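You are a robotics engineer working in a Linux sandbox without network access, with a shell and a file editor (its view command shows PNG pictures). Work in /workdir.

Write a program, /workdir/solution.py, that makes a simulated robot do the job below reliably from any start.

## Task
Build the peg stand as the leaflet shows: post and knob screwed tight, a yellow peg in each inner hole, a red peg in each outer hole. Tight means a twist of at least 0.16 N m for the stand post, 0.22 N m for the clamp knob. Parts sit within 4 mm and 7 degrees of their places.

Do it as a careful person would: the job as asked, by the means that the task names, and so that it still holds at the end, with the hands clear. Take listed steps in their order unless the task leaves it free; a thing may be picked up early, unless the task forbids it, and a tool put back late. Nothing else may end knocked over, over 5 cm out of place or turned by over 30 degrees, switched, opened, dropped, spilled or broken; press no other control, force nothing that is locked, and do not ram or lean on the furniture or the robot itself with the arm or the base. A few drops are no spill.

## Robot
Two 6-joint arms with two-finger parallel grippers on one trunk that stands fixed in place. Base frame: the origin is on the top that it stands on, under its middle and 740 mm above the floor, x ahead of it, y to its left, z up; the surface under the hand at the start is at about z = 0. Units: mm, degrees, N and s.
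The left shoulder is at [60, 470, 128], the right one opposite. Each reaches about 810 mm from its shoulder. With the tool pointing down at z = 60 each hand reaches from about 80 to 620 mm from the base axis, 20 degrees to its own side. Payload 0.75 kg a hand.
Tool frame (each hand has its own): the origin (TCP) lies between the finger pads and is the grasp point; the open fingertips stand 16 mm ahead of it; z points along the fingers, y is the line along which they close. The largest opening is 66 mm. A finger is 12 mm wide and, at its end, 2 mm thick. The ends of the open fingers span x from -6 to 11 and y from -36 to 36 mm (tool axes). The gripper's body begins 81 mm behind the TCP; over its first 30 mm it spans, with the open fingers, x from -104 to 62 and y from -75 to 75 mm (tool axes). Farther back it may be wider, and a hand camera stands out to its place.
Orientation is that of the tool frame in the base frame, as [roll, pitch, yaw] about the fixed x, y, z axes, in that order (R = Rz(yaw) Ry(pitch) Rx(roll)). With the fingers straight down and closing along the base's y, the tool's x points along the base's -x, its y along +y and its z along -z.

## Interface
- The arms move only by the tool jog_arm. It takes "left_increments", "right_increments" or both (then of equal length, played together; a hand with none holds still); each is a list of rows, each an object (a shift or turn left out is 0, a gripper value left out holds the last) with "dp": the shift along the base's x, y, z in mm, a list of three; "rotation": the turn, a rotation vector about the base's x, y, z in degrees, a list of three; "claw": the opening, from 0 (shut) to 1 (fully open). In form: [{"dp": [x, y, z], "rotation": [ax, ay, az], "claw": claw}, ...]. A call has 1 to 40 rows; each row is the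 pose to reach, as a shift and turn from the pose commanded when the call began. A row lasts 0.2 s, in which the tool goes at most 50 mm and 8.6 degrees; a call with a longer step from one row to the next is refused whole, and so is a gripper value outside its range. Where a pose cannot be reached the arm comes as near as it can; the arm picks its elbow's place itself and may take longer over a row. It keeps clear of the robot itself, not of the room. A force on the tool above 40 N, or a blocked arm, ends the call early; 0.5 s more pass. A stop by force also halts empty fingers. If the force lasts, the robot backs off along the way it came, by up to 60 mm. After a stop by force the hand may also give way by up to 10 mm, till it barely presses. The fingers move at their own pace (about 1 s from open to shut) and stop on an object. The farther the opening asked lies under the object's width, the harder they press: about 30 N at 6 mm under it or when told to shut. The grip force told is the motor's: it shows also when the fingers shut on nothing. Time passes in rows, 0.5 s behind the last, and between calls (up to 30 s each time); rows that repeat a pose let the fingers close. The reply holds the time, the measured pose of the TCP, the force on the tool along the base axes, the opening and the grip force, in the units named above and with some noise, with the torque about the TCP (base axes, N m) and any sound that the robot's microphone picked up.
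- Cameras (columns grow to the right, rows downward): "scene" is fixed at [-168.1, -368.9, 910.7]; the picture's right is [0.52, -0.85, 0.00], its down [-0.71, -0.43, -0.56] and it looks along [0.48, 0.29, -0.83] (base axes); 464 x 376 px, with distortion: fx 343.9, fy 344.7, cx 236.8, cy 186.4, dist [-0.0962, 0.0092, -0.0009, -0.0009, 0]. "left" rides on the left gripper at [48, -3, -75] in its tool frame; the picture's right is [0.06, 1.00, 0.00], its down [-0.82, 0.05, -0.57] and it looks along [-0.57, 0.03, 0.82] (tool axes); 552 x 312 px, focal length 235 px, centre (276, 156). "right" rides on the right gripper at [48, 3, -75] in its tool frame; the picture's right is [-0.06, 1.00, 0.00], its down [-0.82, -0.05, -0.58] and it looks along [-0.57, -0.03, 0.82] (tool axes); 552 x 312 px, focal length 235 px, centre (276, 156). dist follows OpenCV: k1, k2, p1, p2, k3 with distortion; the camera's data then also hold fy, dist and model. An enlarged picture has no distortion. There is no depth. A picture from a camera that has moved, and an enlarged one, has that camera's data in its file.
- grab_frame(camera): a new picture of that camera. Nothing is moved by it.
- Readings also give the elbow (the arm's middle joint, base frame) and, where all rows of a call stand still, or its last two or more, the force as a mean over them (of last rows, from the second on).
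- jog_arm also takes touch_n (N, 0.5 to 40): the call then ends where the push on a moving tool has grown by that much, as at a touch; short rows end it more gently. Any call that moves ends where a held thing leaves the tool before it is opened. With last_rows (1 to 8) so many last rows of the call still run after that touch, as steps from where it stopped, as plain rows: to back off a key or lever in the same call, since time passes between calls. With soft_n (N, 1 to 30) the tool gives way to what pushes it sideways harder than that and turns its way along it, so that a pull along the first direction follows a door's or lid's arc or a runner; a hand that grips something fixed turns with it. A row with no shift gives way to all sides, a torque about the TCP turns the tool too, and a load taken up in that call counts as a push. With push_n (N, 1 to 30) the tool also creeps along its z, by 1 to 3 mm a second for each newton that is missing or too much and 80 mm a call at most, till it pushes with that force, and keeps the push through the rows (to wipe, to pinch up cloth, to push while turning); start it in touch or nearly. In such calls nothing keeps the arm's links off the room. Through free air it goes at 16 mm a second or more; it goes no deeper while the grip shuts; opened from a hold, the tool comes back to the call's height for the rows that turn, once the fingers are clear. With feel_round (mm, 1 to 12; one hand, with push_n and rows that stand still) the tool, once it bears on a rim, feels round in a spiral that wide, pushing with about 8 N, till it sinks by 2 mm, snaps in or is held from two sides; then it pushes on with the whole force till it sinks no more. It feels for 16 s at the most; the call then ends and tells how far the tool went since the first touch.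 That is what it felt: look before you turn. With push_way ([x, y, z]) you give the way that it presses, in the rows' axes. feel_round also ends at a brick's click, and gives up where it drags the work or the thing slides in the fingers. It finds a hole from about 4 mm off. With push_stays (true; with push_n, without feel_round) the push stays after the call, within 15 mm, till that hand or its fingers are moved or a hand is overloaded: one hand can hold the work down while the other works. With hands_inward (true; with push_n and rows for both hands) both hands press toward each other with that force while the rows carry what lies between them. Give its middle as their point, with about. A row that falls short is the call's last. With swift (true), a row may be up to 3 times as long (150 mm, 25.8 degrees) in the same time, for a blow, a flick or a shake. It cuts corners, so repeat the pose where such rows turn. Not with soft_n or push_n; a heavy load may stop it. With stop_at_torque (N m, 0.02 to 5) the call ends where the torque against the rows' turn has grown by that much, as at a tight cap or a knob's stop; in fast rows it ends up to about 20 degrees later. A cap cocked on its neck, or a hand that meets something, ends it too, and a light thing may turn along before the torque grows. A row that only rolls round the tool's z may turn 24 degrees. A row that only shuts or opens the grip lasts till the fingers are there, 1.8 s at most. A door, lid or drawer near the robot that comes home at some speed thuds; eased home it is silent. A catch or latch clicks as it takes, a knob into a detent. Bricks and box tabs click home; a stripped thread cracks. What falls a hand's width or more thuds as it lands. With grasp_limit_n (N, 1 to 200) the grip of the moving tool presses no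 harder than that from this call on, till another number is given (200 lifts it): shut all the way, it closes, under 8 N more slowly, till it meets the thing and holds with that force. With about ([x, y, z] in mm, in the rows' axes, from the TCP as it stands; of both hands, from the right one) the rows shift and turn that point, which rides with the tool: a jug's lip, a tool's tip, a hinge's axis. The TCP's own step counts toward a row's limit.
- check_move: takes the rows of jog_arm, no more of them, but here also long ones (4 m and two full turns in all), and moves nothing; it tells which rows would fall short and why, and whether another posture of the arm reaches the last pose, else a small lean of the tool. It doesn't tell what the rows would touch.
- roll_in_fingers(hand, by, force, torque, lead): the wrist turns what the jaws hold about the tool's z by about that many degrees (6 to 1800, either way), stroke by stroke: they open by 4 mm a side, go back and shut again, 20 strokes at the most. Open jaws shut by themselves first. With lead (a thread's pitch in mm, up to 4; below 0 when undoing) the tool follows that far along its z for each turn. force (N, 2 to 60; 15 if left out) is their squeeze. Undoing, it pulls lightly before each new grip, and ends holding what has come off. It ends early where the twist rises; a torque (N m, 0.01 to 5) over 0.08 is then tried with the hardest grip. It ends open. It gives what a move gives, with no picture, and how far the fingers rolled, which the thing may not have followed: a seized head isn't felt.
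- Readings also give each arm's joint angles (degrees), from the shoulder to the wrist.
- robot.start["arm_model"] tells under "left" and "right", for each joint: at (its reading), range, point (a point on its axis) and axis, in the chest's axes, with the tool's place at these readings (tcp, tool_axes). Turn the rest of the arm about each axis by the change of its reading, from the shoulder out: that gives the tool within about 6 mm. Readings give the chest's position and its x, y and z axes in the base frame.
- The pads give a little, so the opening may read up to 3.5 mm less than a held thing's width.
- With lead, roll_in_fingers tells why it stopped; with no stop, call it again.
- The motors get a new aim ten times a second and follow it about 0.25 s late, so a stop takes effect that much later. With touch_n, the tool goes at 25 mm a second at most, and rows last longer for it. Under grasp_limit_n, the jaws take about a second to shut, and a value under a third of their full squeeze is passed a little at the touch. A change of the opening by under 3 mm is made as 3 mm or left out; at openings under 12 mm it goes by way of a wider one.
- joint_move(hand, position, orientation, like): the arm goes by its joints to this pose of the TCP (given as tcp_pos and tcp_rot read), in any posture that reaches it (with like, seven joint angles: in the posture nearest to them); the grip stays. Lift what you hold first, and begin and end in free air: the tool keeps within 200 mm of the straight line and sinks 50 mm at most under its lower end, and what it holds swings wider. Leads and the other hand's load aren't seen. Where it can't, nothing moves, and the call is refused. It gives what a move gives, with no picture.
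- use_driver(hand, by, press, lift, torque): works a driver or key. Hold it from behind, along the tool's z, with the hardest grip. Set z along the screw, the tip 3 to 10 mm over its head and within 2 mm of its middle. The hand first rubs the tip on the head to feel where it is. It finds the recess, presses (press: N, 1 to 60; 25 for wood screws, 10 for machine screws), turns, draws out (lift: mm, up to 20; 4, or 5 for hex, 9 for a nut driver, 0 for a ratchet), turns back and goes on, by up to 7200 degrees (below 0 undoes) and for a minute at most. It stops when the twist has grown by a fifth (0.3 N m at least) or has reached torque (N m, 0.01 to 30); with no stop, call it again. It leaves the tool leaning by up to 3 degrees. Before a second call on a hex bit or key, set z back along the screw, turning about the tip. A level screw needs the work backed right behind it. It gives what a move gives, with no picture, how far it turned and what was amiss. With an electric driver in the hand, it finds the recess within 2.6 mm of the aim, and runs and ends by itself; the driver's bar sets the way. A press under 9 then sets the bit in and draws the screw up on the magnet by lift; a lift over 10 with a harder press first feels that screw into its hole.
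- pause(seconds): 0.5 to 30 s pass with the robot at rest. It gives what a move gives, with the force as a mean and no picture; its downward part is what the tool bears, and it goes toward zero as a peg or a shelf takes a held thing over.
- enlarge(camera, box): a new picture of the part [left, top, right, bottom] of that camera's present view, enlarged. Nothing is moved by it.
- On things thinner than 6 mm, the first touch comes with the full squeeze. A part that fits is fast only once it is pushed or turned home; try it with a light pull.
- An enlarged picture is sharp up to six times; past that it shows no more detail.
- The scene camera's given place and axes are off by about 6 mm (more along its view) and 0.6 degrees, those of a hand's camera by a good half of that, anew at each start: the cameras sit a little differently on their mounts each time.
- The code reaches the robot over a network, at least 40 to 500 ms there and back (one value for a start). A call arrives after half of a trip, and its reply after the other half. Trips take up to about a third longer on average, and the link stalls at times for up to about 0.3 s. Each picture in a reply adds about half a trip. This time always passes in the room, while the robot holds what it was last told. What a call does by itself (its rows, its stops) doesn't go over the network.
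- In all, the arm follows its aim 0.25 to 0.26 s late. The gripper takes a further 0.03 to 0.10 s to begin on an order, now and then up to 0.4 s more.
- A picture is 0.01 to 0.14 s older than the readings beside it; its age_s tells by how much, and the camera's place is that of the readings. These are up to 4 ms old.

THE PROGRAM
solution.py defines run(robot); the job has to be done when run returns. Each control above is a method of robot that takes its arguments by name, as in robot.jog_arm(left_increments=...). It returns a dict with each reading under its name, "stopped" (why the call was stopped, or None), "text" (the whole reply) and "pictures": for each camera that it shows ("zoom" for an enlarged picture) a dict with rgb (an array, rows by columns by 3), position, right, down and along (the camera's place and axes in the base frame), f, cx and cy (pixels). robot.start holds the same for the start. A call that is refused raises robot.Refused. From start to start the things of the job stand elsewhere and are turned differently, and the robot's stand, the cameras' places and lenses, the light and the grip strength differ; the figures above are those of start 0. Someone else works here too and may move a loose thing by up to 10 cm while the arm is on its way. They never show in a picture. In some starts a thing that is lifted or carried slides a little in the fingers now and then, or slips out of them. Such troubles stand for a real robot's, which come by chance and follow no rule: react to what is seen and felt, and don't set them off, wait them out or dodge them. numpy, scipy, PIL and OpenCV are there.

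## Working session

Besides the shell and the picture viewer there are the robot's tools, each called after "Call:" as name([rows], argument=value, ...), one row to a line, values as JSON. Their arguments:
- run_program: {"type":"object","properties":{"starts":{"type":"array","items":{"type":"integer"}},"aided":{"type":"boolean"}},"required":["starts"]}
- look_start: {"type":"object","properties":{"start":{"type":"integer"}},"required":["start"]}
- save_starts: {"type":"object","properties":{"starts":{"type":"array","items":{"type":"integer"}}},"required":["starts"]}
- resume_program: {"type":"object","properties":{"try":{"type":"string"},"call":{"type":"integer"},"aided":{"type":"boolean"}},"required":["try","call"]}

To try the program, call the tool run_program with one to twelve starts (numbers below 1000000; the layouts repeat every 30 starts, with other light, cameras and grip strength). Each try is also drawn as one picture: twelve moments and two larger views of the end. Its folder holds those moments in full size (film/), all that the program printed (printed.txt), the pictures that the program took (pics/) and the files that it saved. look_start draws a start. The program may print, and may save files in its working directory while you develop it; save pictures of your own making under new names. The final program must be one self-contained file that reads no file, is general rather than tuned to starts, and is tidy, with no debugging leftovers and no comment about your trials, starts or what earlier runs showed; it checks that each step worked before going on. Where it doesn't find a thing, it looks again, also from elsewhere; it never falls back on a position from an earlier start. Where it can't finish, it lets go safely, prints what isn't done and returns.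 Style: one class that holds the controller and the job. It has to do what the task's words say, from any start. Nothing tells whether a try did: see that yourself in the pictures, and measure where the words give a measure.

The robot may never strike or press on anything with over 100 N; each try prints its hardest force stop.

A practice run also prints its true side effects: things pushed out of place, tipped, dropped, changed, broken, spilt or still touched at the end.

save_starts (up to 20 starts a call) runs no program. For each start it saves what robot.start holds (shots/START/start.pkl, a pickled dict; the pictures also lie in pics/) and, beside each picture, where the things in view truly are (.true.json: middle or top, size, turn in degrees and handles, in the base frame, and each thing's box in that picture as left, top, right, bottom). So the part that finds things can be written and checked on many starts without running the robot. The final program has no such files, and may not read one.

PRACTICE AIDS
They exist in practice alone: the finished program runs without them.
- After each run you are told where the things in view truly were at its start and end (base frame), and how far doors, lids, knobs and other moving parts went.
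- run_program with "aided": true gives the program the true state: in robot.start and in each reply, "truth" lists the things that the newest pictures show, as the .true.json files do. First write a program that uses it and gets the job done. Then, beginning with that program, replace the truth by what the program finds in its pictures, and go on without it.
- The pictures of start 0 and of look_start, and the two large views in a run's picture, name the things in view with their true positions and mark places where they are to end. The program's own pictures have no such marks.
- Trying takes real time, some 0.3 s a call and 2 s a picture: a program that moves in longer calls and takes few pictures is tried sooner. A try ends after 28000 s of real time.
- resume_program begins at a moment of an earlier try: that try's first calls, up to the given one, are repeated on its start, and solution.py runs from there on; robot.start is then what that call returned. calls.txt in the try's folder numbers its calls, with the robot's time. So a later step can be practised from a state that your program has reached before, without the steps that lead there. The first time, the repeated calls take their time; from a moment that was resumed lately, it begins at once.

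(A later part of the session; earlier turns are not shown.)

View /workdir/v/m.png

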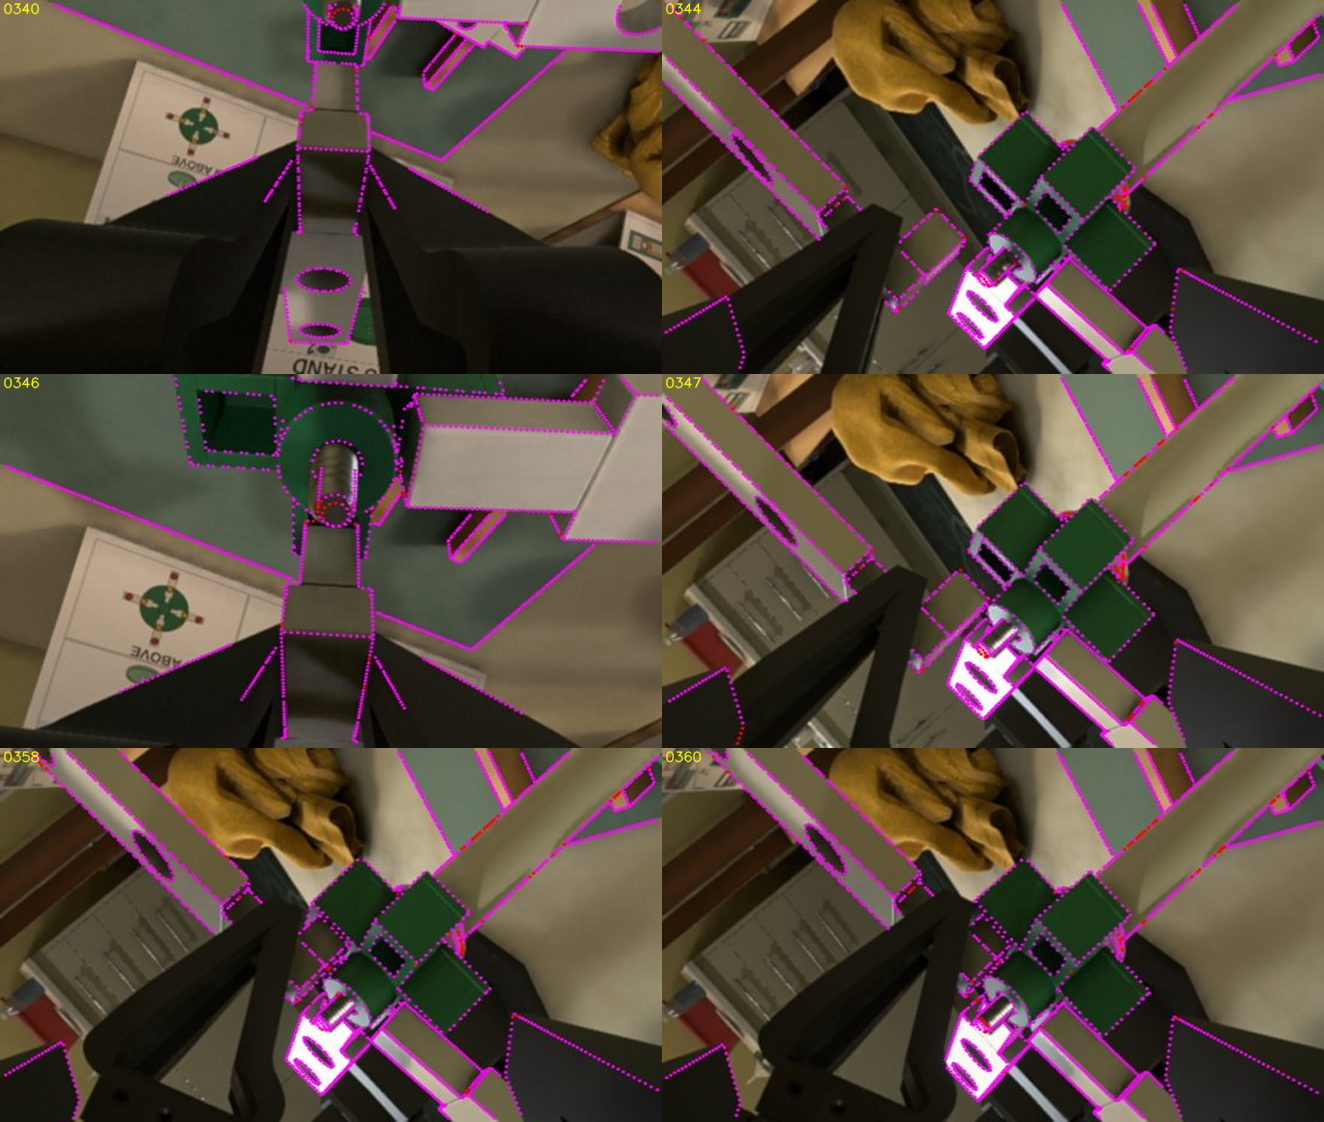

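```bash
cd /workdir && wc -l src/*.py && cat src/j_hand.py
```

```text
   127 src/a_geo.py
   189 src/b_shape.py
   141 src/c_vision.py
   151 src/d_kin.py
   187 src/e_world.py
   177 src/f_find.py
    82 src/f_grasp.py
   327 src/g_job.py
    81 src/h_job.py
   153 src/i_plan.py
   234 src/j_hand.py
   223 src/k_stand.py
  2072 total

    # ------------------------------------------------------------ handling the parts

    def lose(self, name):
        """Forgets where a part is, so that it is sought again."""
        self.lost[name] = carry(self.at(name, "mat"), self.parts[name].model.middle)[:2]
        for other in self.family(name):
            del self.parts[other]
            self.seated.pop(other, None)
            self.tight.discard(other)
        for arm in self.arms.values():
            arm.held = None if arm.held == name else arm.held
        raise Trouble(f"the {name} is not where it was")

    def turned_over(self, name):
        """The poses in which a part would look nearly as it does now."""
        return [self.parts[name].T @ spin(X, math.pi, -6 * Z)] if PARTS[name] == "arm" else []

    def check_hold(self, hand):
        """Makes sure that the hand still has its part, and sees how that lies between the fingers."""
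        arm = self.arms[hand]
        name = arm.held
        if arm.opening < 6:
            self.lose(name)
        loosen(self.world, name, spread((2.5, 0.2, 2.5), (1, 3, 1)), self.at(hand))
        if self.look(hand, name)[name] < FITS:
            loosen(self.world, name, spread((5, 0.5, 5), (3, 4, 3)), self.at(hand))
            self.look(hand, name, spin(Y, np.array([-24, -16, -8, 8, 16, 24]) * DEG, 8 * Z) @ self.parts[name].T)

    def grip(self, hand, name, width, force=200):
        """Shuts the fingers on a part, and makes sure that they stop at its width."""
        before = self.arms[hand].opening
        self.set_jaws(hand, 0, force)
        if not -4.5 < self.arms[hand].opening - width < 2.5:
            self.set_jaws(hand, before)
            loosen(self.world, name, spread(3, 3))
            raise Trouble(f"the {name} is not rightly between the fingers")

    def pick(self, name, stance):
        """Takes a part from where it lies, or out of the other hand."""
        hand, hold, part = stance.hand, stance.hold, self.parts[name]
        arm, giver = self.arms[hand], part.parent if part.parent in HANDS else None
        if not giver:
            self.park(other_hand(hand))
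        self.set_jaws(hand, hold.opening)
        self.travel(hand, stance.backed)
        grasp = inverse(self.at(name)) @ stance.frame @ hold.T if not giver else hold.T
        planned = self.at(name) @ grasp
        for back, sd in ((20, spread((5, 5, 1.5), (2, 2, 5))), (0, spread(1, 0.5))):
            loosen(self.world, name, sd)
            if self.look(hand, name, self.turned_over(name) if back else ())[name] < FITS and not giver:
                self.lose(name)
            distance, angle = gap_between(planned, self.at(name) @ grasp)
            if distance > 10 or angle > 10 * DEG:
                raise Trouble(f"the {name} lies otherwise than planned")
            self.glide(hand, self.at(name) @ grasp @ pose(-back * Z), pace=8 if back else 4)
        self.settle(hand, self.at(name) @ grasp, 1.6, 2)
        self.grip(hand, name, hold.width)
        if giver:
            self.let_go(giver, hand)
        put(self.world, name, hand, hold.askew @ inverse(grasp), np.zeros(6))
        arm.held, arm.hold = name, hold
        if giver:
            self.park(giver)
        else:
            self.glide(hand, shifted(self.at(hand), RISE * Z), pace=8)
        loosen(self.world, name, spread((1.5, 0.3, 1.5), 1.5), self.at(hand))
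        self.check_hold(hand)

    def let_go(self, hand, parent):
        """Leaves the held part on another frame and backs off."""
        arm = self.arms[hand]
        hand_over(self.world, arm.held, parent)
        arm.held = None
        self.set_jaws(hand, arm.hold.opening)
        self.glide(hand, self.at(hand) @ pose(-BACK * Z), pace=9)

    def put_down(self, stance):
        """Lays the held part on the mat."""
        hand, name = stance.hand, self.arms[stance.hand].held
        self.park(other_hand(hand))
        self.travel(hand, stance.risen)
        self.check_hold(hand)
        for height, pace in ((10, 10), (-0.5, 2.5)):
            self.glide(hand, shifted(stance.frame, (height + stance.drop) * Z) @ self.at(hand, name), pace, push=0 * Z)
        self.let_go(hand, "mat")
        put(self.world, name, "mat", inverse(self.mat) @ stance.frame, spread(2, 2))

    def regrip(self, giver):
        name = self.arms[giver].held
        stop, stance = self.change_of_grip(giver)
        if hasattr(stop, "q"):
            self.park(other_hand(giver))
            self.travel(giver, stop.q)
            self.check_hold(giver)
        else:
            self.put_down(stop)
        self.pick(name, stance)

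    def steady(self, moved=1.0):
        """Starts the estimate of the stand, which may have moved, afresh from the way in which its parts must sit."""
        foot = self.parts["foot"]
        loosen(self.world, "foot", spread((moved, moved, moved / 6), (moved / 6, moved / 6, 0)))
        if ground(1.1 * foot.T[:3, 3]):
            foot.T = pose([*foot.T[:2, 3], MAT_TOP], hinge(Z, bearing(foot.T[:3, 0])))
            reset(self.world, slice(foot.at.start + 2, foot.at.stop), spread(0.2, (0.1, 0.1, 0))[2:])
        for name in self.seated:
            seat = SEATS[PARTS[name]]
            put(self.world, name, self.seated[name].on, self.place(name), np.zeros(6))
            loosen(self.world, name, seat.play, self.at(name) @ pose(seat.pivot))

    def place(self, name):
        """The pose on its carrier that a seated part should have, turned about its axis as it is."""
        kind, socket = PARTS[name], self.seated[name]
        if kind == "arm":
            return socket.T @ spin(Y, (0 if "knob" in self.tight else 3) * DEG, SEATS[kind].pivot)
        rest = 0 if name in self.tight else SEATS[kind].rest
        return socket.T @ pose(rest * Z, hinge(Z, bearing(self.parts[name].T[:3, 0])))

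    def watch(self, hand, point, avoid=()):
        """Brings a hand to where it sees a point of the stand from the side, and not along ways to avoid."""
        def wish(ways):
            level = unit(ways * [1, 1, 0])
            return ((np.arcsin(-ways[:, 2]) - 20 * DEG) / (14 * DEG)) ** 2 + sum(3 * (level @ way) ** 4 for way in avoid)

        self.set_jaws(hand, 66)
        self.travel(hand, self.viewpoint(hand, point + np.array([[0, 0, 2], [0, 0, 12], [0, 0, 24]]), (175, 220), wish))
        return unit((point - self.at(hand + " camera")[:3, 3]) * [1, 1, 0])

    def see_stand(self, hand, point):
        """Looks at the stand round a point; the hub may have turned, and the foot may have been moved."""
        fits = self.match(self.picture(hand, [point], 60))
        if "hub" in self.seated and fits["hub"] < FITS:
            self.steady()
            turns = self.parts["hub"].T @ spin(Z, np.array([-40, -30, -20, -10, 10, 20, 30, 40]) * DEG)
            fits = self.match(self.picture(hand, [point], 110), "hub", turns)
        return fits

    def insert(self, stance, socket):
        """Puts the held part in its place under the other hand's eye, lets go, and sees that it sits."""
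        hand, helper, name = stance.hand, other_hand(stance.hand), self.arms[stance.hand].held
        seat = SEATS[PARTS[name]]
        rest = inverse(self.at(socket.on)) @ shifted(stance.frame, -seat.gap * stance.frame[:3, 2])

        def tool(height):
            return self.at(socket.on) @ rest @ pose(height * Z) @ self.at(hand, name)

        def offset():
            T = inverse(rest) @ self.at(name, socket.on)
            return carry(T, seat.tip) - seat.tip, norm(turn_vector(T))

        def mouth():
            return carry(self.at(socket.on) @ rest, seat.tip + seat.depth * Z)

        def measure(shift):
            if self.arms[hand].opening < 6:
                self.lose(name)
            loosen(self.world, name, spread((shift, 0.1, shift), (shift / 2, 1.5 * shift, shift / 2)), self.at(hand))
            fits = self.see_stand(helper, mouth())
            return min(fits[name], fits[socket.on]) > FITS

        def aim():
            for height in (9, 6, 3.5, 12, 6, 3.5, 12, 6, 3.5):
                self.glide(hand, tool(seat.depth + height), pace=4)
                miss, angle = offset()
                if height < 7 and norm(miss[:2]) < seat.aim and angle < 1.5 * DEG:
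                    break

        def sink(height):
            for lower in (0, 2):
                way = offset()[0][2] - height + lower
                self.glide(hand, shifted(self.at(hand), -way * self.at(socket.on)[:3, 2]), pace=2.5 if way < 20 else 5, push=0 * Z)
                self.steady()
                measure(1)
                if offset()[0][2] < max(height, 0) + 2:
                    return True
            return False

        self.park(helper)
        self.travel(hand, stance.risen)
        avoid = [unit(np.cross(Z, self.at(hand)[:3, 1]))]
        for attempt in range(6):
            self.steady()
            self.check_hold(hand)
            if attempt % 2 == 0:
                avoid = [self.watch(helper, mouth(), avoid)]
            if measure(1):
                self.glide(hand, tool(seat.depth + 12), pace=4)
                self.match(self.picture(hand, [mouth()], 50))
                measure(0.3)
                aim()
                if all(map(sink, [seat.depth - 7] * (seat.depth > 10) + [seat.gap or -1.5])):
                    break
                self.glide(hand, shifted(self.at(hand), (seat.depth + 14 - offset()[0][2]) * Z), pace=5)
        else:
            raise Trouble(f"the {name} does not go in")
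        self.let_go(hand, socket.on)
        self.seated[name] = socket
        self.check_seat(helper, name)

    def check_seat(self, hand, name):
        """Sees that a part sits in its place; else it counts as loose again."""
        seat, avoid = SEATS[PARTS[name]], []
        while True:
            self.steady()
            loosen(self.world, name, spread((1, 1, 4), (2, 2, 0)))
            point = carry(self.at(name), seat.pivot)
            if self.see_stand(hand, point)[name] > FITS:
                break
            if len(avoid) == 2:
                self.lose(name)
            avoid.append(self.watch(hand, point, avoid))
        error = inverse(self.place(name)) @ self.parts[name].T
        if norm(carry(error, seat.pivot) - seat.pivot) > 3 or angle_between(error[:3, 2], Z) > 6.5 * DEG:
            del self.seated[name]
            self.tight.discard(name)
            raise Trouble(f"the {name} does not sit in its place")

    def fit_part(self, kind):
        """Brings one more part of a kind into its place."""
        hand, wanted = next((hand for hand in HANDS if self.arms[hand].held), None), None
        if not hand:
            name, wanted, stance = self.next_pick(kind)
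            self.pick(name, stance or self.any_pick(name))
        for _ in range(5):
            hand = next(hand for hand in HANDS if self.arms[hand].held)
            options = [(self.insertions(hand, self.arms[hand].held, socket, self.held(hand), LEAST_ROOM - 2).best(0), socket)
                       for socket in self.sockets(kind)]
            options = [(stance.cost - 3 * (wanted is not None and (socket.on, socket.index) == (wanted.on, wanted.index)), stance, socket)
                       for stance, socket in options if stance and stance.cost < GOOD_ENOUGH + 2]
            if options:
                return self.insert(*min(options, key=lambda option: option[0])[1:])
            self.regrip(hand)
        raise Trouble(f"no grasp puts the {kind} in its place")
```

```bash
cd /workdir && cat src/k_stand.py
```

```text
    # ------------------------------------------------------------ the foot and the screws

    def approach_foot(self, hands, tools, opening, extra):
        """Brings a hand before the best of the tool's poses (in the foot's frame), each with an extra cost for that hand.

        Gives the hand and that pose."""
        tools, hold = self.at("foot") @ tools, Record(T=pose(), opening=opening)
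        stances = [self.stances(hand, None, tools, [hold], 25.0, extra(hand, tools)).best(0) for hand in hands]
        stance = min(filter(None, stances), key=lambda stance: stance.cost, default=None)
        if not stance:
            raise Trouble("no hand can get at the foot")
        tool = inverse(self.at("foot")) @ stance.frame
        self.park(other_hand(stance.hand))
        self.set_jaws(stance.hand, 66)
        self.travel(stance.hand, stance.backed)
        self.see_foot(stance.hand, 4)
        self.set_jaws(stance.hand, opening)
        return stance.hand, tool

    def hold_foot(self, hand):
        """Presses the foot down on the mat with shut fingers."""
        axes = pointing(*np.mgrid[0:360:15, 25:56:10].reshape(2, -1) * DEG)
        toward = bearing(carry(inverse(self.at("foot")), SHOULDER[hand]))
        tools = np.concatenate([pose(tip - axes @ FINGERTIP, axes) for tip in hinge(Z, toward + np.array([-30, 0, 30]) * DEG) @ [55, 0, 20]])
        tool = self.approach_foot([hand], tools, 3, lambda _, tools: 3 * tools[:, 2, 2] ** 2)[1]
        self.glide(hand, shifted(self.at("foot") @ tool, 3 * Z), pace=8)
        self.glide(hand, shifted(self.at("foot") @ tool, -7 * Z), pace=2.5, push=-20 * Z)

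    def see_foot(self, hand, moved):
        self.steady(moved)
        if self.look(hand, "foot", shifted(self.parts["foot"].T, ring(2 * moved, 0, 5)))["foot"] < FITS:
            self.lose_foot()

    def lose_foot(self):
        """Seeks the foot anew, with all that stands on it."""
        stand = {name: self.parts.pop(name) for name in self.family("foot")}
        seated, self.seated, before = self.seated, {}, where(self.world, "foot", "mat")
        self.floor = 330.0 if seated else 0.0
        try:
            self.seek("foot", before[:2, 3])
            self.parts["foot"].T = self.parts["foot"].T @ spin(Z, bearing(before[:3, 0]) - bearing(self.parts["foot"].T[:3, 0]))
        finally:
            self.parts, self.seated, self.floor = {**stand, **self.parts}, seated, 0.0
        raise Trouble("the foot was not where it had been")

    def in_the_way(self, sites):
        """For each loose part, whether the foot would meet it on its way to each of the sites (in the mat's frame)."""
        here, meets = self.at("foot", "mat")[:3, 3], {}
        for name in self.parts.keys() - self.family("foot"):
            points = carry(self.at(name, "mat"), self.parts[name].model.skin[::4])
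            distances = distance_to_way(points, here, sites[:, None]).min(1)
            meets[name] = distances < min(FOOT_RADIUS + 8, distance_to_way(points, here, here).min() - 1)
        return meets

    def site(self, hand, distance):
        """The place on the mat to which the foot should go to be within a distance of a shoulder."""
        here = self.at("foot", "mat")[:3, 3]
        sites = np.array([(x, y, MAT_TOP) for x in range(-120, -39, 8) for y in range(-76, 109, 4)])
        own, other = (np.linalg.norm((carry(self.mat, sites) - SHOULDER[h])[:, :2], axis=1) for h in (hand, other_hand(hand)))
        cost = ((own - distance).clip(0) / 10) ** 2 + other / 200 + np.linalg.norm(sites - here, axis=1) / 300
        return sites[np.argmin(cost + ((-85 - sites[:, 0]).clip(0) / 30) ** 2 + 0.6 * sum(self.in_the_way(sites).values()))]

    def stands_near(self, hand, distance):
        here, goal = self.at("foot", "mat")[:3, 3], self.site(hand, distance)
        near = norm((self.at("foot")[:3, 3] - SHOULDER[hand])[:2]) < distance + 10 and here[0] > -130
        return near or norm((goal - here)[:2]) < 10

    def slide_stand(self, side, distance):
        """Clears the way, and draws the foot, by its stud or by the post, to within a distance of a shoulder."""
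        site = self.site(side, distance)
        for name, meets in sorted(self.in_the_way(site[None]).items()):
            if meets[0]:
                stance = self.any_pick(name)
                self.pick(name, stance)
                return self.put_aside(stance.hand)
        way = (carry(self.mat, site) - self.at("foot")[:3, 3]) * [1, 1, 0]
        width, height, tilts = (22, 62, (52, 58, 64, 70)) if "post" in self.seated else (7.2, 37, (0, 15, 30))
        tools = np.concatenate([ROUND @ pose(height * Z, pointing(0, tilt * DEG, roll)) @ pose(-8 * Z)
                                for tilt in tilts for roll in (0, math.pi)])
        hand, tool = self.approach_foot(HANDS, tools, width + 22, lambda hand, tools: awkwardness(
            reach(self.arms[hand], shifted(tools, way))).min(-1) + 0.5 * (tools[:, :3, 0] @ unit(way)) ** 2)
        self.glide(hand, self.at("foot") @ tool @ pose(-20 * Z), pace=8)
        self.see_foot(hand, 1)
        self.glide(hand, self.at("foot") @ tool, pace=4)
        self.settle(hand, self.at("foot") @ tool, 1.6, 2)
        self.grip(hand, "foot", width)
        end, pull = self.mat @ pose(site, hinge(Z, bearing(self.parts["foot"].T[:3, 0]))) @ tool, 7 * unit(way)
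        for _ in range(4):
            self.glide(hand, end, pace=7, push=pull)
            short = (end - self.at(hand))[:3, 3] * [1, 1, 0]
            pull = pull + 0.2 * short
            if norm(short) < 5:
                break
        self.glide(hand, self.at(hand))
        self.parts["foot"].T = self.at(hand, "mat") @ inverse(tool)
        self.set_jaws(hand, 66)
        self.glide(hand, self.at(hand) @ pose(-BACK * Z), pace=9)
        self.see_foot(hand, 5)

    def put_aside(self, hand):
        stance = next(self.setdowns(hand), None)
        if stance is None:
            raise Trouble(f"no room to put the {self.arms[hand].held} down")
        self.put_down(stance)

    def twist(self, hand):
        """The torque (N m) that the tool exerts about its own axis, less the last joint's friction."""
        return abs(self.arms[hand].torque @ self.arms[hand].told[:3, 2]) - ROLL_FRICTION

    def over_head(self, hand, name, above):
        """The tool's pose, rolled as it is, along a screw's axis and so far above its head."""
        R = self.at(hand)[:3, :3]
        return pose(carry(self.at(name), (SCREWS[name].height + above) * Z), shortest_turn(R[:, 2], -self.at("foot")[:3, 2]) @ R)

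    def stroke(self, hand, name):
        """Takes a screw's head lightly and turns it once as far as the wrist goes; tells whether it is tight."""
        arm, spec = self.arms[hand], SCREWS[name]
        loosen(self.world, name, spread(0.5, (0.3, 0.3, 0)))
        self.look(hand, name)
        self.settle(hand, self.over_head(hand, name, 0), 0.9, 3)
        self.grip(hand, name, spec.width, 12)
        start = arm.q[5]
        snug = self.roll(hand, STROKE / 2 - start, 12 * DEG, push=-3 * Z, stop_at_torque=0.12)["stopped"]
        self.parts[name].T = self.parts[name].T @ pose((start - arm.q[5]) / (2 * math.pi) * spec.pitch * Z)
        if not snug:
            return False
        self.set_jaws(hand, 0)
        twists = [0.0]
        while max(twists) < 1.5 * spec.twist and len(twists) < 12 and arm.q[5] < 163 * DEG:
            self.roll(hand, 6 * DEG, 2 * DEG, push=-3 * Z)
            twists.append(self.twist(hand))
        return max(twists) > (1.5 if len(twists) < 12 else 1.2) * spec.twist

    def screw(self, name):
        """Screws a part down from above, stroke by stroke, while the other hand holds the foot."""
        hand, helper, wide = "left", "right", SCREWS[name].width + 14
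        self.hold_foot(helper)
        try:
            self.set_jaws(hand, wide)
            self.steady()
            centre = carry(self.at(name), (SCREWS[name].height + 50) * Z)
            leaning = pose(centre, pointing(bearing(centre - SHOULDER[hand]), np.arange(0, 25, 8) * DEG))
            start = next((q for q in reach(self.arms[hand], leaning)[:, 0] if awkwardness(q) < 2), None)
            if start is None:
                raise Trouble(f"the {name} is out of reach")
            self.travel(hand, np.r_[start[:5], -STROKE / 2])
            self.look(hand, name)
            self.glide(hand, self.over_head(hand, name, 20))
            for _ in range(SCREWS[name].strokes):
                if self.stroke(hand, name):
                    self.tight.add(name)
                    break
                self.set_jaws(hand, wide)
                self.roll(hand, -STROKE / 2 - self.arms[hand].q[5], 22 * DEG)
        finally:
            self.set_jaws(hand, wide)
            self.glide(hand, shifted(self.at(hand), 25 * Z), pace=6)
            self.glide(helper, shifted(self.at(helper), 20 * Z), pace=6)
            self.glide(helper, self.at(helper) @ pose(-35 * Z))
        self.park(hand)
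        self.watch(helper, carry(self.at(name), SEATS[name].pivot))
        self.check_seat(helper, name)
        if name not in self.tight:
            del self.seated[name]
            raise Trouble(f"the {name} does not get tight")

    # ------------------------------------------------------------ the job

    def next_step(self):
        """The first thing that is still to be done, in the leaflet's order, as a function; or None."""
        for name in PARTS:
            if name not in self.parts:
                return functools.partial(self.seek, name, self.lost.get(name, (0, 0)))
        holding = next((hand for hand in HANDS if self.arms[hand].held), None)
        for kind in SEATS:
            loose = any(PARTS[name] == kind and name not in self.seated for name in PARTS)
            if not loose and (kind not in SCREWS or kind in self.tight):
                continue
            if holding:
                fitting = PARTS[self.arms[holding].held] == kind
                return functools.partial(self.fit_part, kind) if fitting else functools.partial(self.put_aside, holding)
            side = SIDES[SEATS[kind].on == "arm"]
            if not self.stands_near(*side):
                return functools.partial(self.slide_stand, *side)
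            return functools.partial(self.fit_part if loose else self.screw, kind)
        return None

    def recover(self):
        """Takes the hands out of close quarters after a step has failed."""
        for hand, arm in self.arms.items():
            if arm.held:
                self.set_jaws(hand, 0)
                if arm.opening < 6:
                    with contextlib.suppress(Trouble):
                        self.lose(arm.held)
            if self.room(hand, arm.q, self.obstacles(hand), load=self.load(hand)) < 12:
                with contextlib.suppress(Trouble):
                    self.glide(hand, shifted(self.at(hand), 30 * Z) if arm.held else self.at(hand) @ pose(-40 * Z), pace=8)

    def work(self):
        """Does step after step, and gives up only after many of them have failed."""
        failures, step = 0, self.survey
        while step and failures < MOST_FAILURES:
            try:
                step()
            except (Trouble, self.robot.Refused) as trouble:
                print(f"Trying again: {trouble}.")
                failures += 1
                self.recover()
            step = self.next_step()
        for hand in HANDS:
            with contextlib.suppress(Trouble, self.robot.Refused):
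                if self.arms[hand].held:
                    self.put_aside(hand)
                self.park(hand)
        undone = [f"{name} not in its place" for name in PARTS if name != "foot" and name not in self.seated]
        undone += [f"{name} not tight" for name in SCREWS if name not in self.tight]
        print("Not done: " + ", ".join(undone) if undone else "The peg stand is built.")


def run(robot):
    PegStand(robot).work()
```

```bash
cd /workdir && cat src/g_job.py
```

```text
# ---------------------------------------------------------------- the controller and the job

class Trouble(Exception):
    """A step did not work."""


PARTS = {**{kind: kind for kind in ("foot", "post", "hub", "knob")},
         **{f"{kind} {i}": kind for kind in ("yellow", "red", "arm") for i in (1, 2, 3, 4)}}
SPOTS = {"left": [(-100, 70), (90, 60), (80, 280), (-130, 270)], "right": [(-70, -260), (110, -210), (110, -40), (-110, -60)]}
SEARCH = [(x, y) for x in (-290, -130, 60) for y in (-520, -330, -160, 0, 160, 330, 520) if x > -200 or 100 < abs(y) < 300]
SHELF = np.array([(x, y, 0.0) for x in range(-285, 286, 30) for y in range(-525, 346, 30)])
MEETING_POINTS = [(330, -90, 230), (450, 0, 200), (330, 0, 430), (300, 90, 230)]
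CANOPY, HOVER, LEAST_ROOM, FITS, STROKE = 255.0, 22.0, 7.0, 0.55, 300 * DEG
HUB_TURN, MOST_FAILURES = 0 * DEG, 25
SIDES = [("left", 438), ("right", 480)]  # how near to which shoulder the stand should be: for screwing, for the pegs


class PegStand:
    def __init__(self, robot):
        self.robot = robot
        self.world = Record(nodes={}, cov=np.zeros((0, 0)))
        self.parts, self.seated, self.tight, self.lost, self.arms = {}, {}, set(), {}, {}
        self.mat, self.floor = None, 0.0
        self.random = np.random.default_rng(0)
        for hand in HANDS:
            self.arms[hand] = self.world.nodes[hand] = Record(
                hand=hand, at=reserve(self.world, ARM_ERRORS), errors=np.zeros(len(ARM_ERRORS)), model=None,
                q=np.zeros(6), lag=np.zeros(6), touching=False, held=None, oriented=False)
            put(self.world, hand + " fingers", hand, np.eye(4), spread((1.0, 0.2, 0.5), 0.05))
        self.read(robot.start)
        self.lenses = {camera: make_view(picture) for camera, picture in robot.start["pictures"].items()}
        put(self.world, "scene camera", None, self.lenses["scene"].told, spread((6, 6, 14), 0.6))
        for hand, arm in self.arms.items():
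            arm.mount = inverse(arm.told) @ self.lenses[hand].told
            put(self.world, hand + " camera", hand, arm.mount, spread((2.5, 2.5, 5.0), 0.35))

    # ------------------------------------------------------------ readings and motion

    def read(self, reply):
        for hand, arm in self.arms.items():
            arm.told = pose(reply[hand + "_tcp_pos"],
                            Rotation.from_euler("xyz", reply[hand + "_tcp_rot"], degrees=True).as_matrix())
            q = sharpen(hand, np.delete(reply[hand + "_joint angles"], 2) * DEG * MIRROR[hand], arm.told)
            moved, arm.q = q - arm.q, q
            arm.lag, arm.drag = arm.lag - moved, friction(hand, q)
            if not arm.touching:
                arm.lag = np.where(np.abs(moved) > 0.3 * DEG, np.sign(moved) * arm.drag, arm.lag.clip(-arm.drag, arm.drag))
            arm.effects, arm.residue = joint_effects(hand, q), inverse(chain(hand, q)[0]) @ arm.told
            arm.opening = reply[hand + "_gripper_width"]
            arm.force, arm.torque = np.array(reply[hand + "_force"]), np.array(reply[hand + "_wrist_torque"])
            arm.model = gripper(round(arm.opening * 2) / 2)
            fade(self.world, arm, np.maximum(np.abs(moved) - 0.05 * DEG, 0) @ [1, 1, 1, 1, 1, 0.02])
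        return reply

    def at(self, name, within=None):
        return where(self.world, name, within)

    def lead(self, hand, path, push=None, **options):
        """Leads the joints through postures, one in each row, with their friction and sag allowed for.

        With push, a force, the tool is expected to touch something and ends pressing on it with that force."""
        arm = self.arms[hand]
        path, start, rows = [arm.q, *path], joint_command(hand, arm.q, arm.lag), []
        pressing = np.zeros(6) if push is None else strain(hand, path[-1], push)
        stored = arm.lag - arm.lag.clip(-arm.drag, arm.drag)
        for i in range(1, len(path)):
            ahead = path[min(i + 2, len(path) - 1)] - path[max(0, min(i - 1, len(path) - 5))]
            share = min(1.0, i / min(4, len(path) - 1))
            lag = friction(hand, path[i]) * np.clip(ahead / (0.06 * DEG), -1, 1) + stored + share * (pressing - stored)
            T = joint_command(hand, path[i], lag)
            rows.append({"dp": (T[:3, 3] - start[:3, 3]).tolist(),
                         "rotation": (turn_vector(T @ inverse(start)) / DEG).tolist()})
        reply = self.robot.jog_arm(**{hand + "_increments": rows}, **options)
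        arm.lag, arm.touching = lag + path[-1] - arm.q, push is not None
        if self.read(reply)["stopped"]:
            arm.lag, arm.touching = GIVE * gravity_moments(*chain(hand, arm.q)), True
        return reply

    def roll(self, hand, angle, step, **options):
        """Turns the last joint alone."""
        start = self.arms[hand].q
        path = np.linspace(start, start + np.eye(6)[5] * angle, 2 + int(abs(angle) / step))
        return self.lead(hand, list(path[1:]), swift=bool(step > 6 * DEG), **options)

    def follow(self, hand, poses, **options):
        """Leads the tool through true poses, one in each row."""
        path = [self.arms[hand].q]
        for T in poses:
            q, miss = edge_toward(self.arms[hand], T, path[-1])
            if miss > 6:
                raise Trouble(f"the {hand} hand cannot follow its path")
            path.append(q)
        return self.lead(hand, path[1:], **options)

    def glide(self, hand, goal, pace=20.0, **options):
        """Moves the tool along a straight line, by at most pace (mm) in a row."""
        start = self.at(hand)
        distance, angle = gap_between(start, goal)
        count = int(np.clip(1 + max(distance / pace, angle / (5 * DEG)), 3, 40))
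        return self.follow(hand, [between(start, goal, (i + 1) / count) for i in range(count)], **options)

    def settle(self, hand, goal, within=1.0, tries=4):
        """Corrects the tool's pose until it is within a distance of the goal."""
        for _ in range(tries):
            distance, angle = gap_between(self.at(hand), goal)
            if distance < within and angle < 0.5 * within * DEG:
                break
            self.glide(hand, goal)

    def set_jaws(self, hand, opening, force=200):
        rows = [{"claw": float(np.clip(opening / 66, 0, 1))}]
        return self.read(self.robot.jog_arm(**{hand + "_increments": rows}, grasp_limit_n=force))

    def swing(self, hand, goal):
        """Moves the joints straight to a posture."""
        start = self.arms[hand].q
        if min(start[4] * np.sign(goal[4]), abs(goal[4])) > 10 * DEG:
            tools = [chain(hand, q)[0] for q in np.linspace(start, goal, 11)]
            steps = np.array([gap_between(a, b) for a, b in zip(tools, tools[1:])]) / [36, 6 * DEG]
            count = 3 + int(10 * steps.max())
            shares = np.cumsum(np.minimum(np.minimum(np.arange(count) + 1, count - np.arange(count)), 3))
            path = start + np.outer(shares / shares[-1], goal - start)
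            for rows in np.array_split(path, 1 + count // 26):
                if self.lead(hand, list(rows))["stopped"]:
                    break
            return
        count = 1 + int(sweep(goal - start) / 300)
        for q in np.linspace(start, goal, count + 1)[1:]:
            T = joint_command(hand, q, friction(hand, q) * np.sign(goal - start))
            reply = self.robot.joint_move(
                hand=hand, position=T[:3, 3].tolist(), like=np.insert(q * MIRROR[hand] / DEG, 2, 0).tolist(),
                orientation=Rotation.from_matrix(T[:3, :3]).as_euler("xyz", degrees=True).tolist())
            if self.read(reply)["stopped"]:
                break

    # ------------------------------------------------------------ keeping clear

    def obstacles(self, hand, ignore=()):
        """Points on all that this hand and its load must not touch, but for some parts or the other hand."""
        other, points = self.arms[other_hand(hand)], [TRUNK.skin, carry(self.mat, FURNITURE)]
        if other.hand not in ignore:
            points += [carry(link_poses(other.hand, other.q)[1], FOREARM_BODY.skin),
                       carry(self.at(other.hand), gripper_skin(2 * round(other.opening / 2)))]
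        points += [carry(self.at(name), part.model.skin) for name, part in self.parts.items()
                   if name not in ignore and part.parent != hand]
        return cloud(np.vstack(points))

    def load(self, hand):
        """The held part's model and its pose in the tool's frame, or None."""
        held = self.arms[hand].held
        return held and (self.parts[held].model, self.at(held, hand))

    def gap(self, model, T, obstacles, limit):
        """The clearance, up to a limit, of a body from the table, the mat and the obstacles."""
        corners = carry(inverse(self.mat) @ T, model.corners)
        return gap_to(model.planes, T, obstacles, min(limit, (corners[:, 2] - ground(corners).clip(self.floor)).min()))

    def room(self, hand, q, obstacles, opening=None, load=None, nimble=0.0):
        """The least clearance, up to what travel needs, of a hand, its forearm and its load in a posture.

        The fingers' ends may come nearer to things by nimble."""
        arm = self.arms[hand]
        T, forearm = true_tool(arm, arm.errors, q)[0], link_poses(hand, q)[1]
        model = gripper(2 * round((arm.opening if opening is None else opening) / 2))
        ends = np.abs(carry(inverse(self.mat), [forearm[:3, 3], carry(T, -105 * Z), T[:3, 3]]))
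        ends[0, 0] = 0
        least = min(TRAVEL_ROOM, (TABLE_SIZE - ends[:, :2] - [[ELBOW_RADIUS], [110], [40]]).min())
        least = self.gap(model.ends, T, obstacles, least - nimble) + nimble
        least = self.gap(FOREARM_BODY, forearm, obstacles, self.gap(model.bulk, T, obstacles, least))
        return self.gap(load[0], T @ load[1], obstacles, least) if load else least

    def route(self, hand, goal, wanted, attempts):
        """Postures that lead to the goal posture with the wanted clearance, or None.

        Ways are grown from both ends until they meet; near the ends there may be as little room as at them."""
        arm, obstacles, load = self.arms[hand], self.obstacles(hand), self.load(hand)
        ends = [(q, self.room(hand, q, obstacles, load=load)) for q in (arm.q, goal)]

        def free(q):
            needed = min([wanted] + [min(room - 1, 0.7 * room) + wanted * sweep(q - end) / 350 for end, room in ends])
            return self.room(hand, q, obstacles, load=load) >= needed

        def clear(a, b):
            line = np.linspace(a, b, 2 + int(sweep(b - a) / (8 + wanted / 2)))[1:]
            return all(map(free, line[np.argsort((np.arange(len(line)) * 0.382 + 0.5) % 1)]))

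        def step_aside(q, length):
            T = true_tool(arm, arm.errors, q)[0]
            ways = [Z, unit((SHOULDER[hand] - T[:3, 3]) * [1, 1, 0]), -T[:3, 2], unit(self.random.normal(size=3))]
            moved = nearest(arm, shifted(T, length * unit(self.random.random(4) ** 2 @ ways)), q)
            if moved is None or sweep(moved - q) > 4 * length or self.random.random() < 0.3:
                moved = q + length * unit(self.random.normal([0, -0.7, 0, 0, 0, 0])) / LEVERS
            return np.clip(moved, *(JOINT_RANGE + [2 * DEG, -2 * DEG]).T)

        if clear(arm.q, goal):
            return [goal]
        trees = [[[arm.q]], [[goal]]]
        for attempt in range(attempts):
            side = attempt % 2
            own = trees[side][int(len(trees[side]) * self.random.random() ** 0.7) if attempt > 12 else 0]
            q = step_aside(own[-1], self.random.uniform(30, 170))
            if not clear(own[-1], q):
                continue
            trees[side].append(own + [q])
            for branch in sorted(trees[1 - side], key=lambda branch: sweep(branch[-1] - q))[:2]:
                if clear(branch[-1], q):
                    way, stops = (own + [q] + branch[::-1])[::-1 if side else 1], []
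                    while len(way) > 1:
                        way = way[next(i for i in range(len(way) - 1, 0, -1) if i == 1 or clear(way[0], way[i])):]
                        stops.append(way[0])
                    return stops
        return None

    def travel(self, hand, goal):
        """Takes the arm through free air to a posture."""
        for wanted, attempts in ((TRAVEL_ROOM, 400), (14, 600), (LEAST_ROOM + 1, 1500)):
            stops = self.route(hand, goal, wanted, attempts)
            if stops:
                break
        else:
            raise Trouble(f"no free way for the {hand} hand")
        for stop in stops:
            self.swing(hand, stop)
            if gap_between(self.arms[hand].told, chain(hand, stop)[0])[0] > 15:
                raise Trouble(f"the {hand} arm was held up on its way")

    def park(self, hand):
        """Takes the hand to its own side, out of the other's way."""
        arm, obstacles = self.arms[hand], self.obstacles(hand)
        for x, aside, z in ((220, 30, 300), (190, -30, 340), (170, 30, 390)):
            T = pose(SHOULDER[hand] * [1, 1, 0] + [x, aside * np.sign(SHOULDER[hand][1]), z], pointing(0))
            if gap_between(self.at(hand), T)[0] < 30:
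                return
            goal = nearest(arm, T, np.zeros(6))
            if goal is not None and self.room(hand, goal, obstacles, load=self.load(hand)) >= TRAVEL_ROOM:
                return self.travel(hand, goal)

    # ------------------------------------------------------------ looking

    def picture(self, camera, points=None, margin=12.0):
        """An enlarged picture that shows these points, or else the camera's whole view."""
        lens = self.lenses[camera]
        low, high = np.zeros(2), lens.size
        if points is not None:
            seen = carry(inverse(self.at(camera + " camera")), points)
            pixels, border = project(lens, seen), margin * lens.f / np.maximum(seen[:, 2:], 40)
            low, high = (pixels - border).min(0).clip(0, lens.size), (pixels + border).max(0).clip(0, lens.size)
        size = (lens.size * np.clip(((high - low) / lens.size).max(), 1 / 5, 1)).round()
        corner = ((low + high - size) / 2).clip(0, lens.size - size).round()
        view = make_view(self.robot.enlarge(camera=camera, box=[int(v) for v in (*corner, *(corner + size))])["pictures"]["zoom"])
        view.camera, view.hand, view.robot = camera + " camera", camera if camera in HANDS else None, [(None, TRUNK, pose())]
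        for hand, arm in self.arms.items():
            if hand == camera:
                arm.residue = inverse(chain(hand, arm.q)[0]) @ view.told @ inverse(arm.mount)
                view.robot.append((hand + " fingers", arm.model.fingers, pose()))
            else:
                view.robot.append((hand + " fingers", arm.model.body, pose()))
                view.robot += [(None, *link) for link in zip((UPPER_ARM_BODY, FOREARM_BODY), link_poses(hand, arm.q))]
        return view

    def orient(self, view, reach, degrees):
        """Brings a camera and the mat roughly into line."""
        (C, G_camera), (M, G_mat) = locate(self.world, view.camera), locate(self.world, "mat")
        found = find_mat(view, C, M, reach, np.arange(-degrees, degrees + 0.1) * DEG)
        ways = sight_lines(view, view.size * [[0.3, 0.15], [0.7, 0.15], [0.5, 0.55]]) @ C[:3, :3].T
        points = C[:3, 3] + ways * (MAT_TOP - C[2, 3]) / ways[:, 2:]
        seen, expected = carry(inverse(C), points), carry(inverse(C) @ M @ inverse(found), points)
        rows = np.vstack([pixel_rows(view, p) for p in expected]) @ adjoint(inverse(C)) @ (G_mat - G_camera)
        correct(self.world, rows, (project(view, seen) - project(view, expected)).ravel(), np.repeat(6 * view.f / seen[:, 2], 2))

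    def match(self, view, name=None, rivals=()):
        """Updates the estimate from a picture, and gives how well (0 to 1) each part in view fits.

        Rivals are other poses for one part; one in which it fits clearly better, with all it carries, is taken."""
        view.screens = (view.robot + [("mat", model, pose()) for model in (*RAILS, *RACKS, LEAFLET)]
                        + [(other, part.model, pose()) for other, part in self.parts.items()])

        def mark(T):
            self.parts[name].T = T
            sights = [sighting(view, other, self.parts[other].model) for other in self.family(name)]
            surprise = fit(self.world, sights, least=0.3)[2]
            trust = np.concatenate([np.zeros(10), *(s.edges.trust for s in sights if s.edges is not None)])
            return trust.mean() - surprise / 1000

        if len(rivals):
            poses = [self.parts[name].T, *rivals]
            self.parts[name].T = poses[np.argmax([mark(T) - 0.04 * (i > 0) for i, T in enumerate(poses)])]
        sights = [sighting(view, other, part.model) for other, part in self.parts.items()]
        sights += [sighting(view, "mat", model) for model in (MAT, *RAILS, *RACKS)]
        if view.hand:
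            sights += [sighting(view, view.hand + " fingers", tip) for tip in self.arms[view.hand].model.tips]
        delta, cov, view.surprise = fit(self.world, sights)
        if view.surprise < 150:
            absorb(self.world, delta, cov)
        self.mat, view.pose = self.at("mat"), self.at(view.camera, "mat")
        view.robot = [(None, model, self.at(owner, "mat") @ place) for owner, model, place in view.robot]
        view.sights = [s for s in sights if s.edges is not None]
        return collections.defaultdict(float, {s.name: s.quality * (view.surprise < 150) for s in view.sights})

    def family(self, name):
        """A part and all that it carries."""
        return [name] + [child for other, part in self.parts.items() if part.parent == name for child in self.family(other)]

    def look(self, hand, name, rivals=()):
        return self.match(self.picture(hand, carry(self.at(name), self.parts[name].model.corners), 15), name, rivals)

    def viewpoint(self, hand, points, distances, wish):
        """A free posture from which the camera sees the points; wish gives a cost for each direction of sight."""
        arm, obstacles, load, other = self.arms[hand], self.obstacles(hand), self.load(hand), self.arms[other_hand(hand)]
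        eyes = np.mean(points, 0) - np.multiply.outer(distances, ATTITUDES @ CLEAR_SIGHT)
        q = reach(arm, pose(eyes - ATTITUDES @ arm.mount[:3, 3], ATTITUDES))
        cost = awkwardness(q) + sweep(np.nan_to_num(q) - arm.q) / 900 + wish(ATTITUDES @ CLEAR_SIGHT)[:, None]
        cost += 0.4 * np.arange(len(distances))[:, None, None]
        likely = cost.min(-1) < cost.min() + 8
        screens = [(other.model.body, self.at(other.hand)), (FOREARM_BODY, link_poses(other.hand, other.q)[1])]
        screens += [(self.parts[name].model, self.at(name)) for name in self.seated]
        for point in points:
            entry = np.array([ray_entry(model.planes, carry(inverse(T), point), carry(inverse(T), eyes[likely]))
                              for model, T in screens])
            cost[likely] += 8 / len(points) * ((entry > 0.08) & (entry < 1)).any(0)[:, None]
        cost[~likely] += 8
        for index in cheapest(cost, 400):
            if self.room(hand, q[index], obstacles, load=load) >= TRAVEL_ROOM:
                return q[index]
        raise Trouble(f"no viewpoint for the {hand} hand")
```

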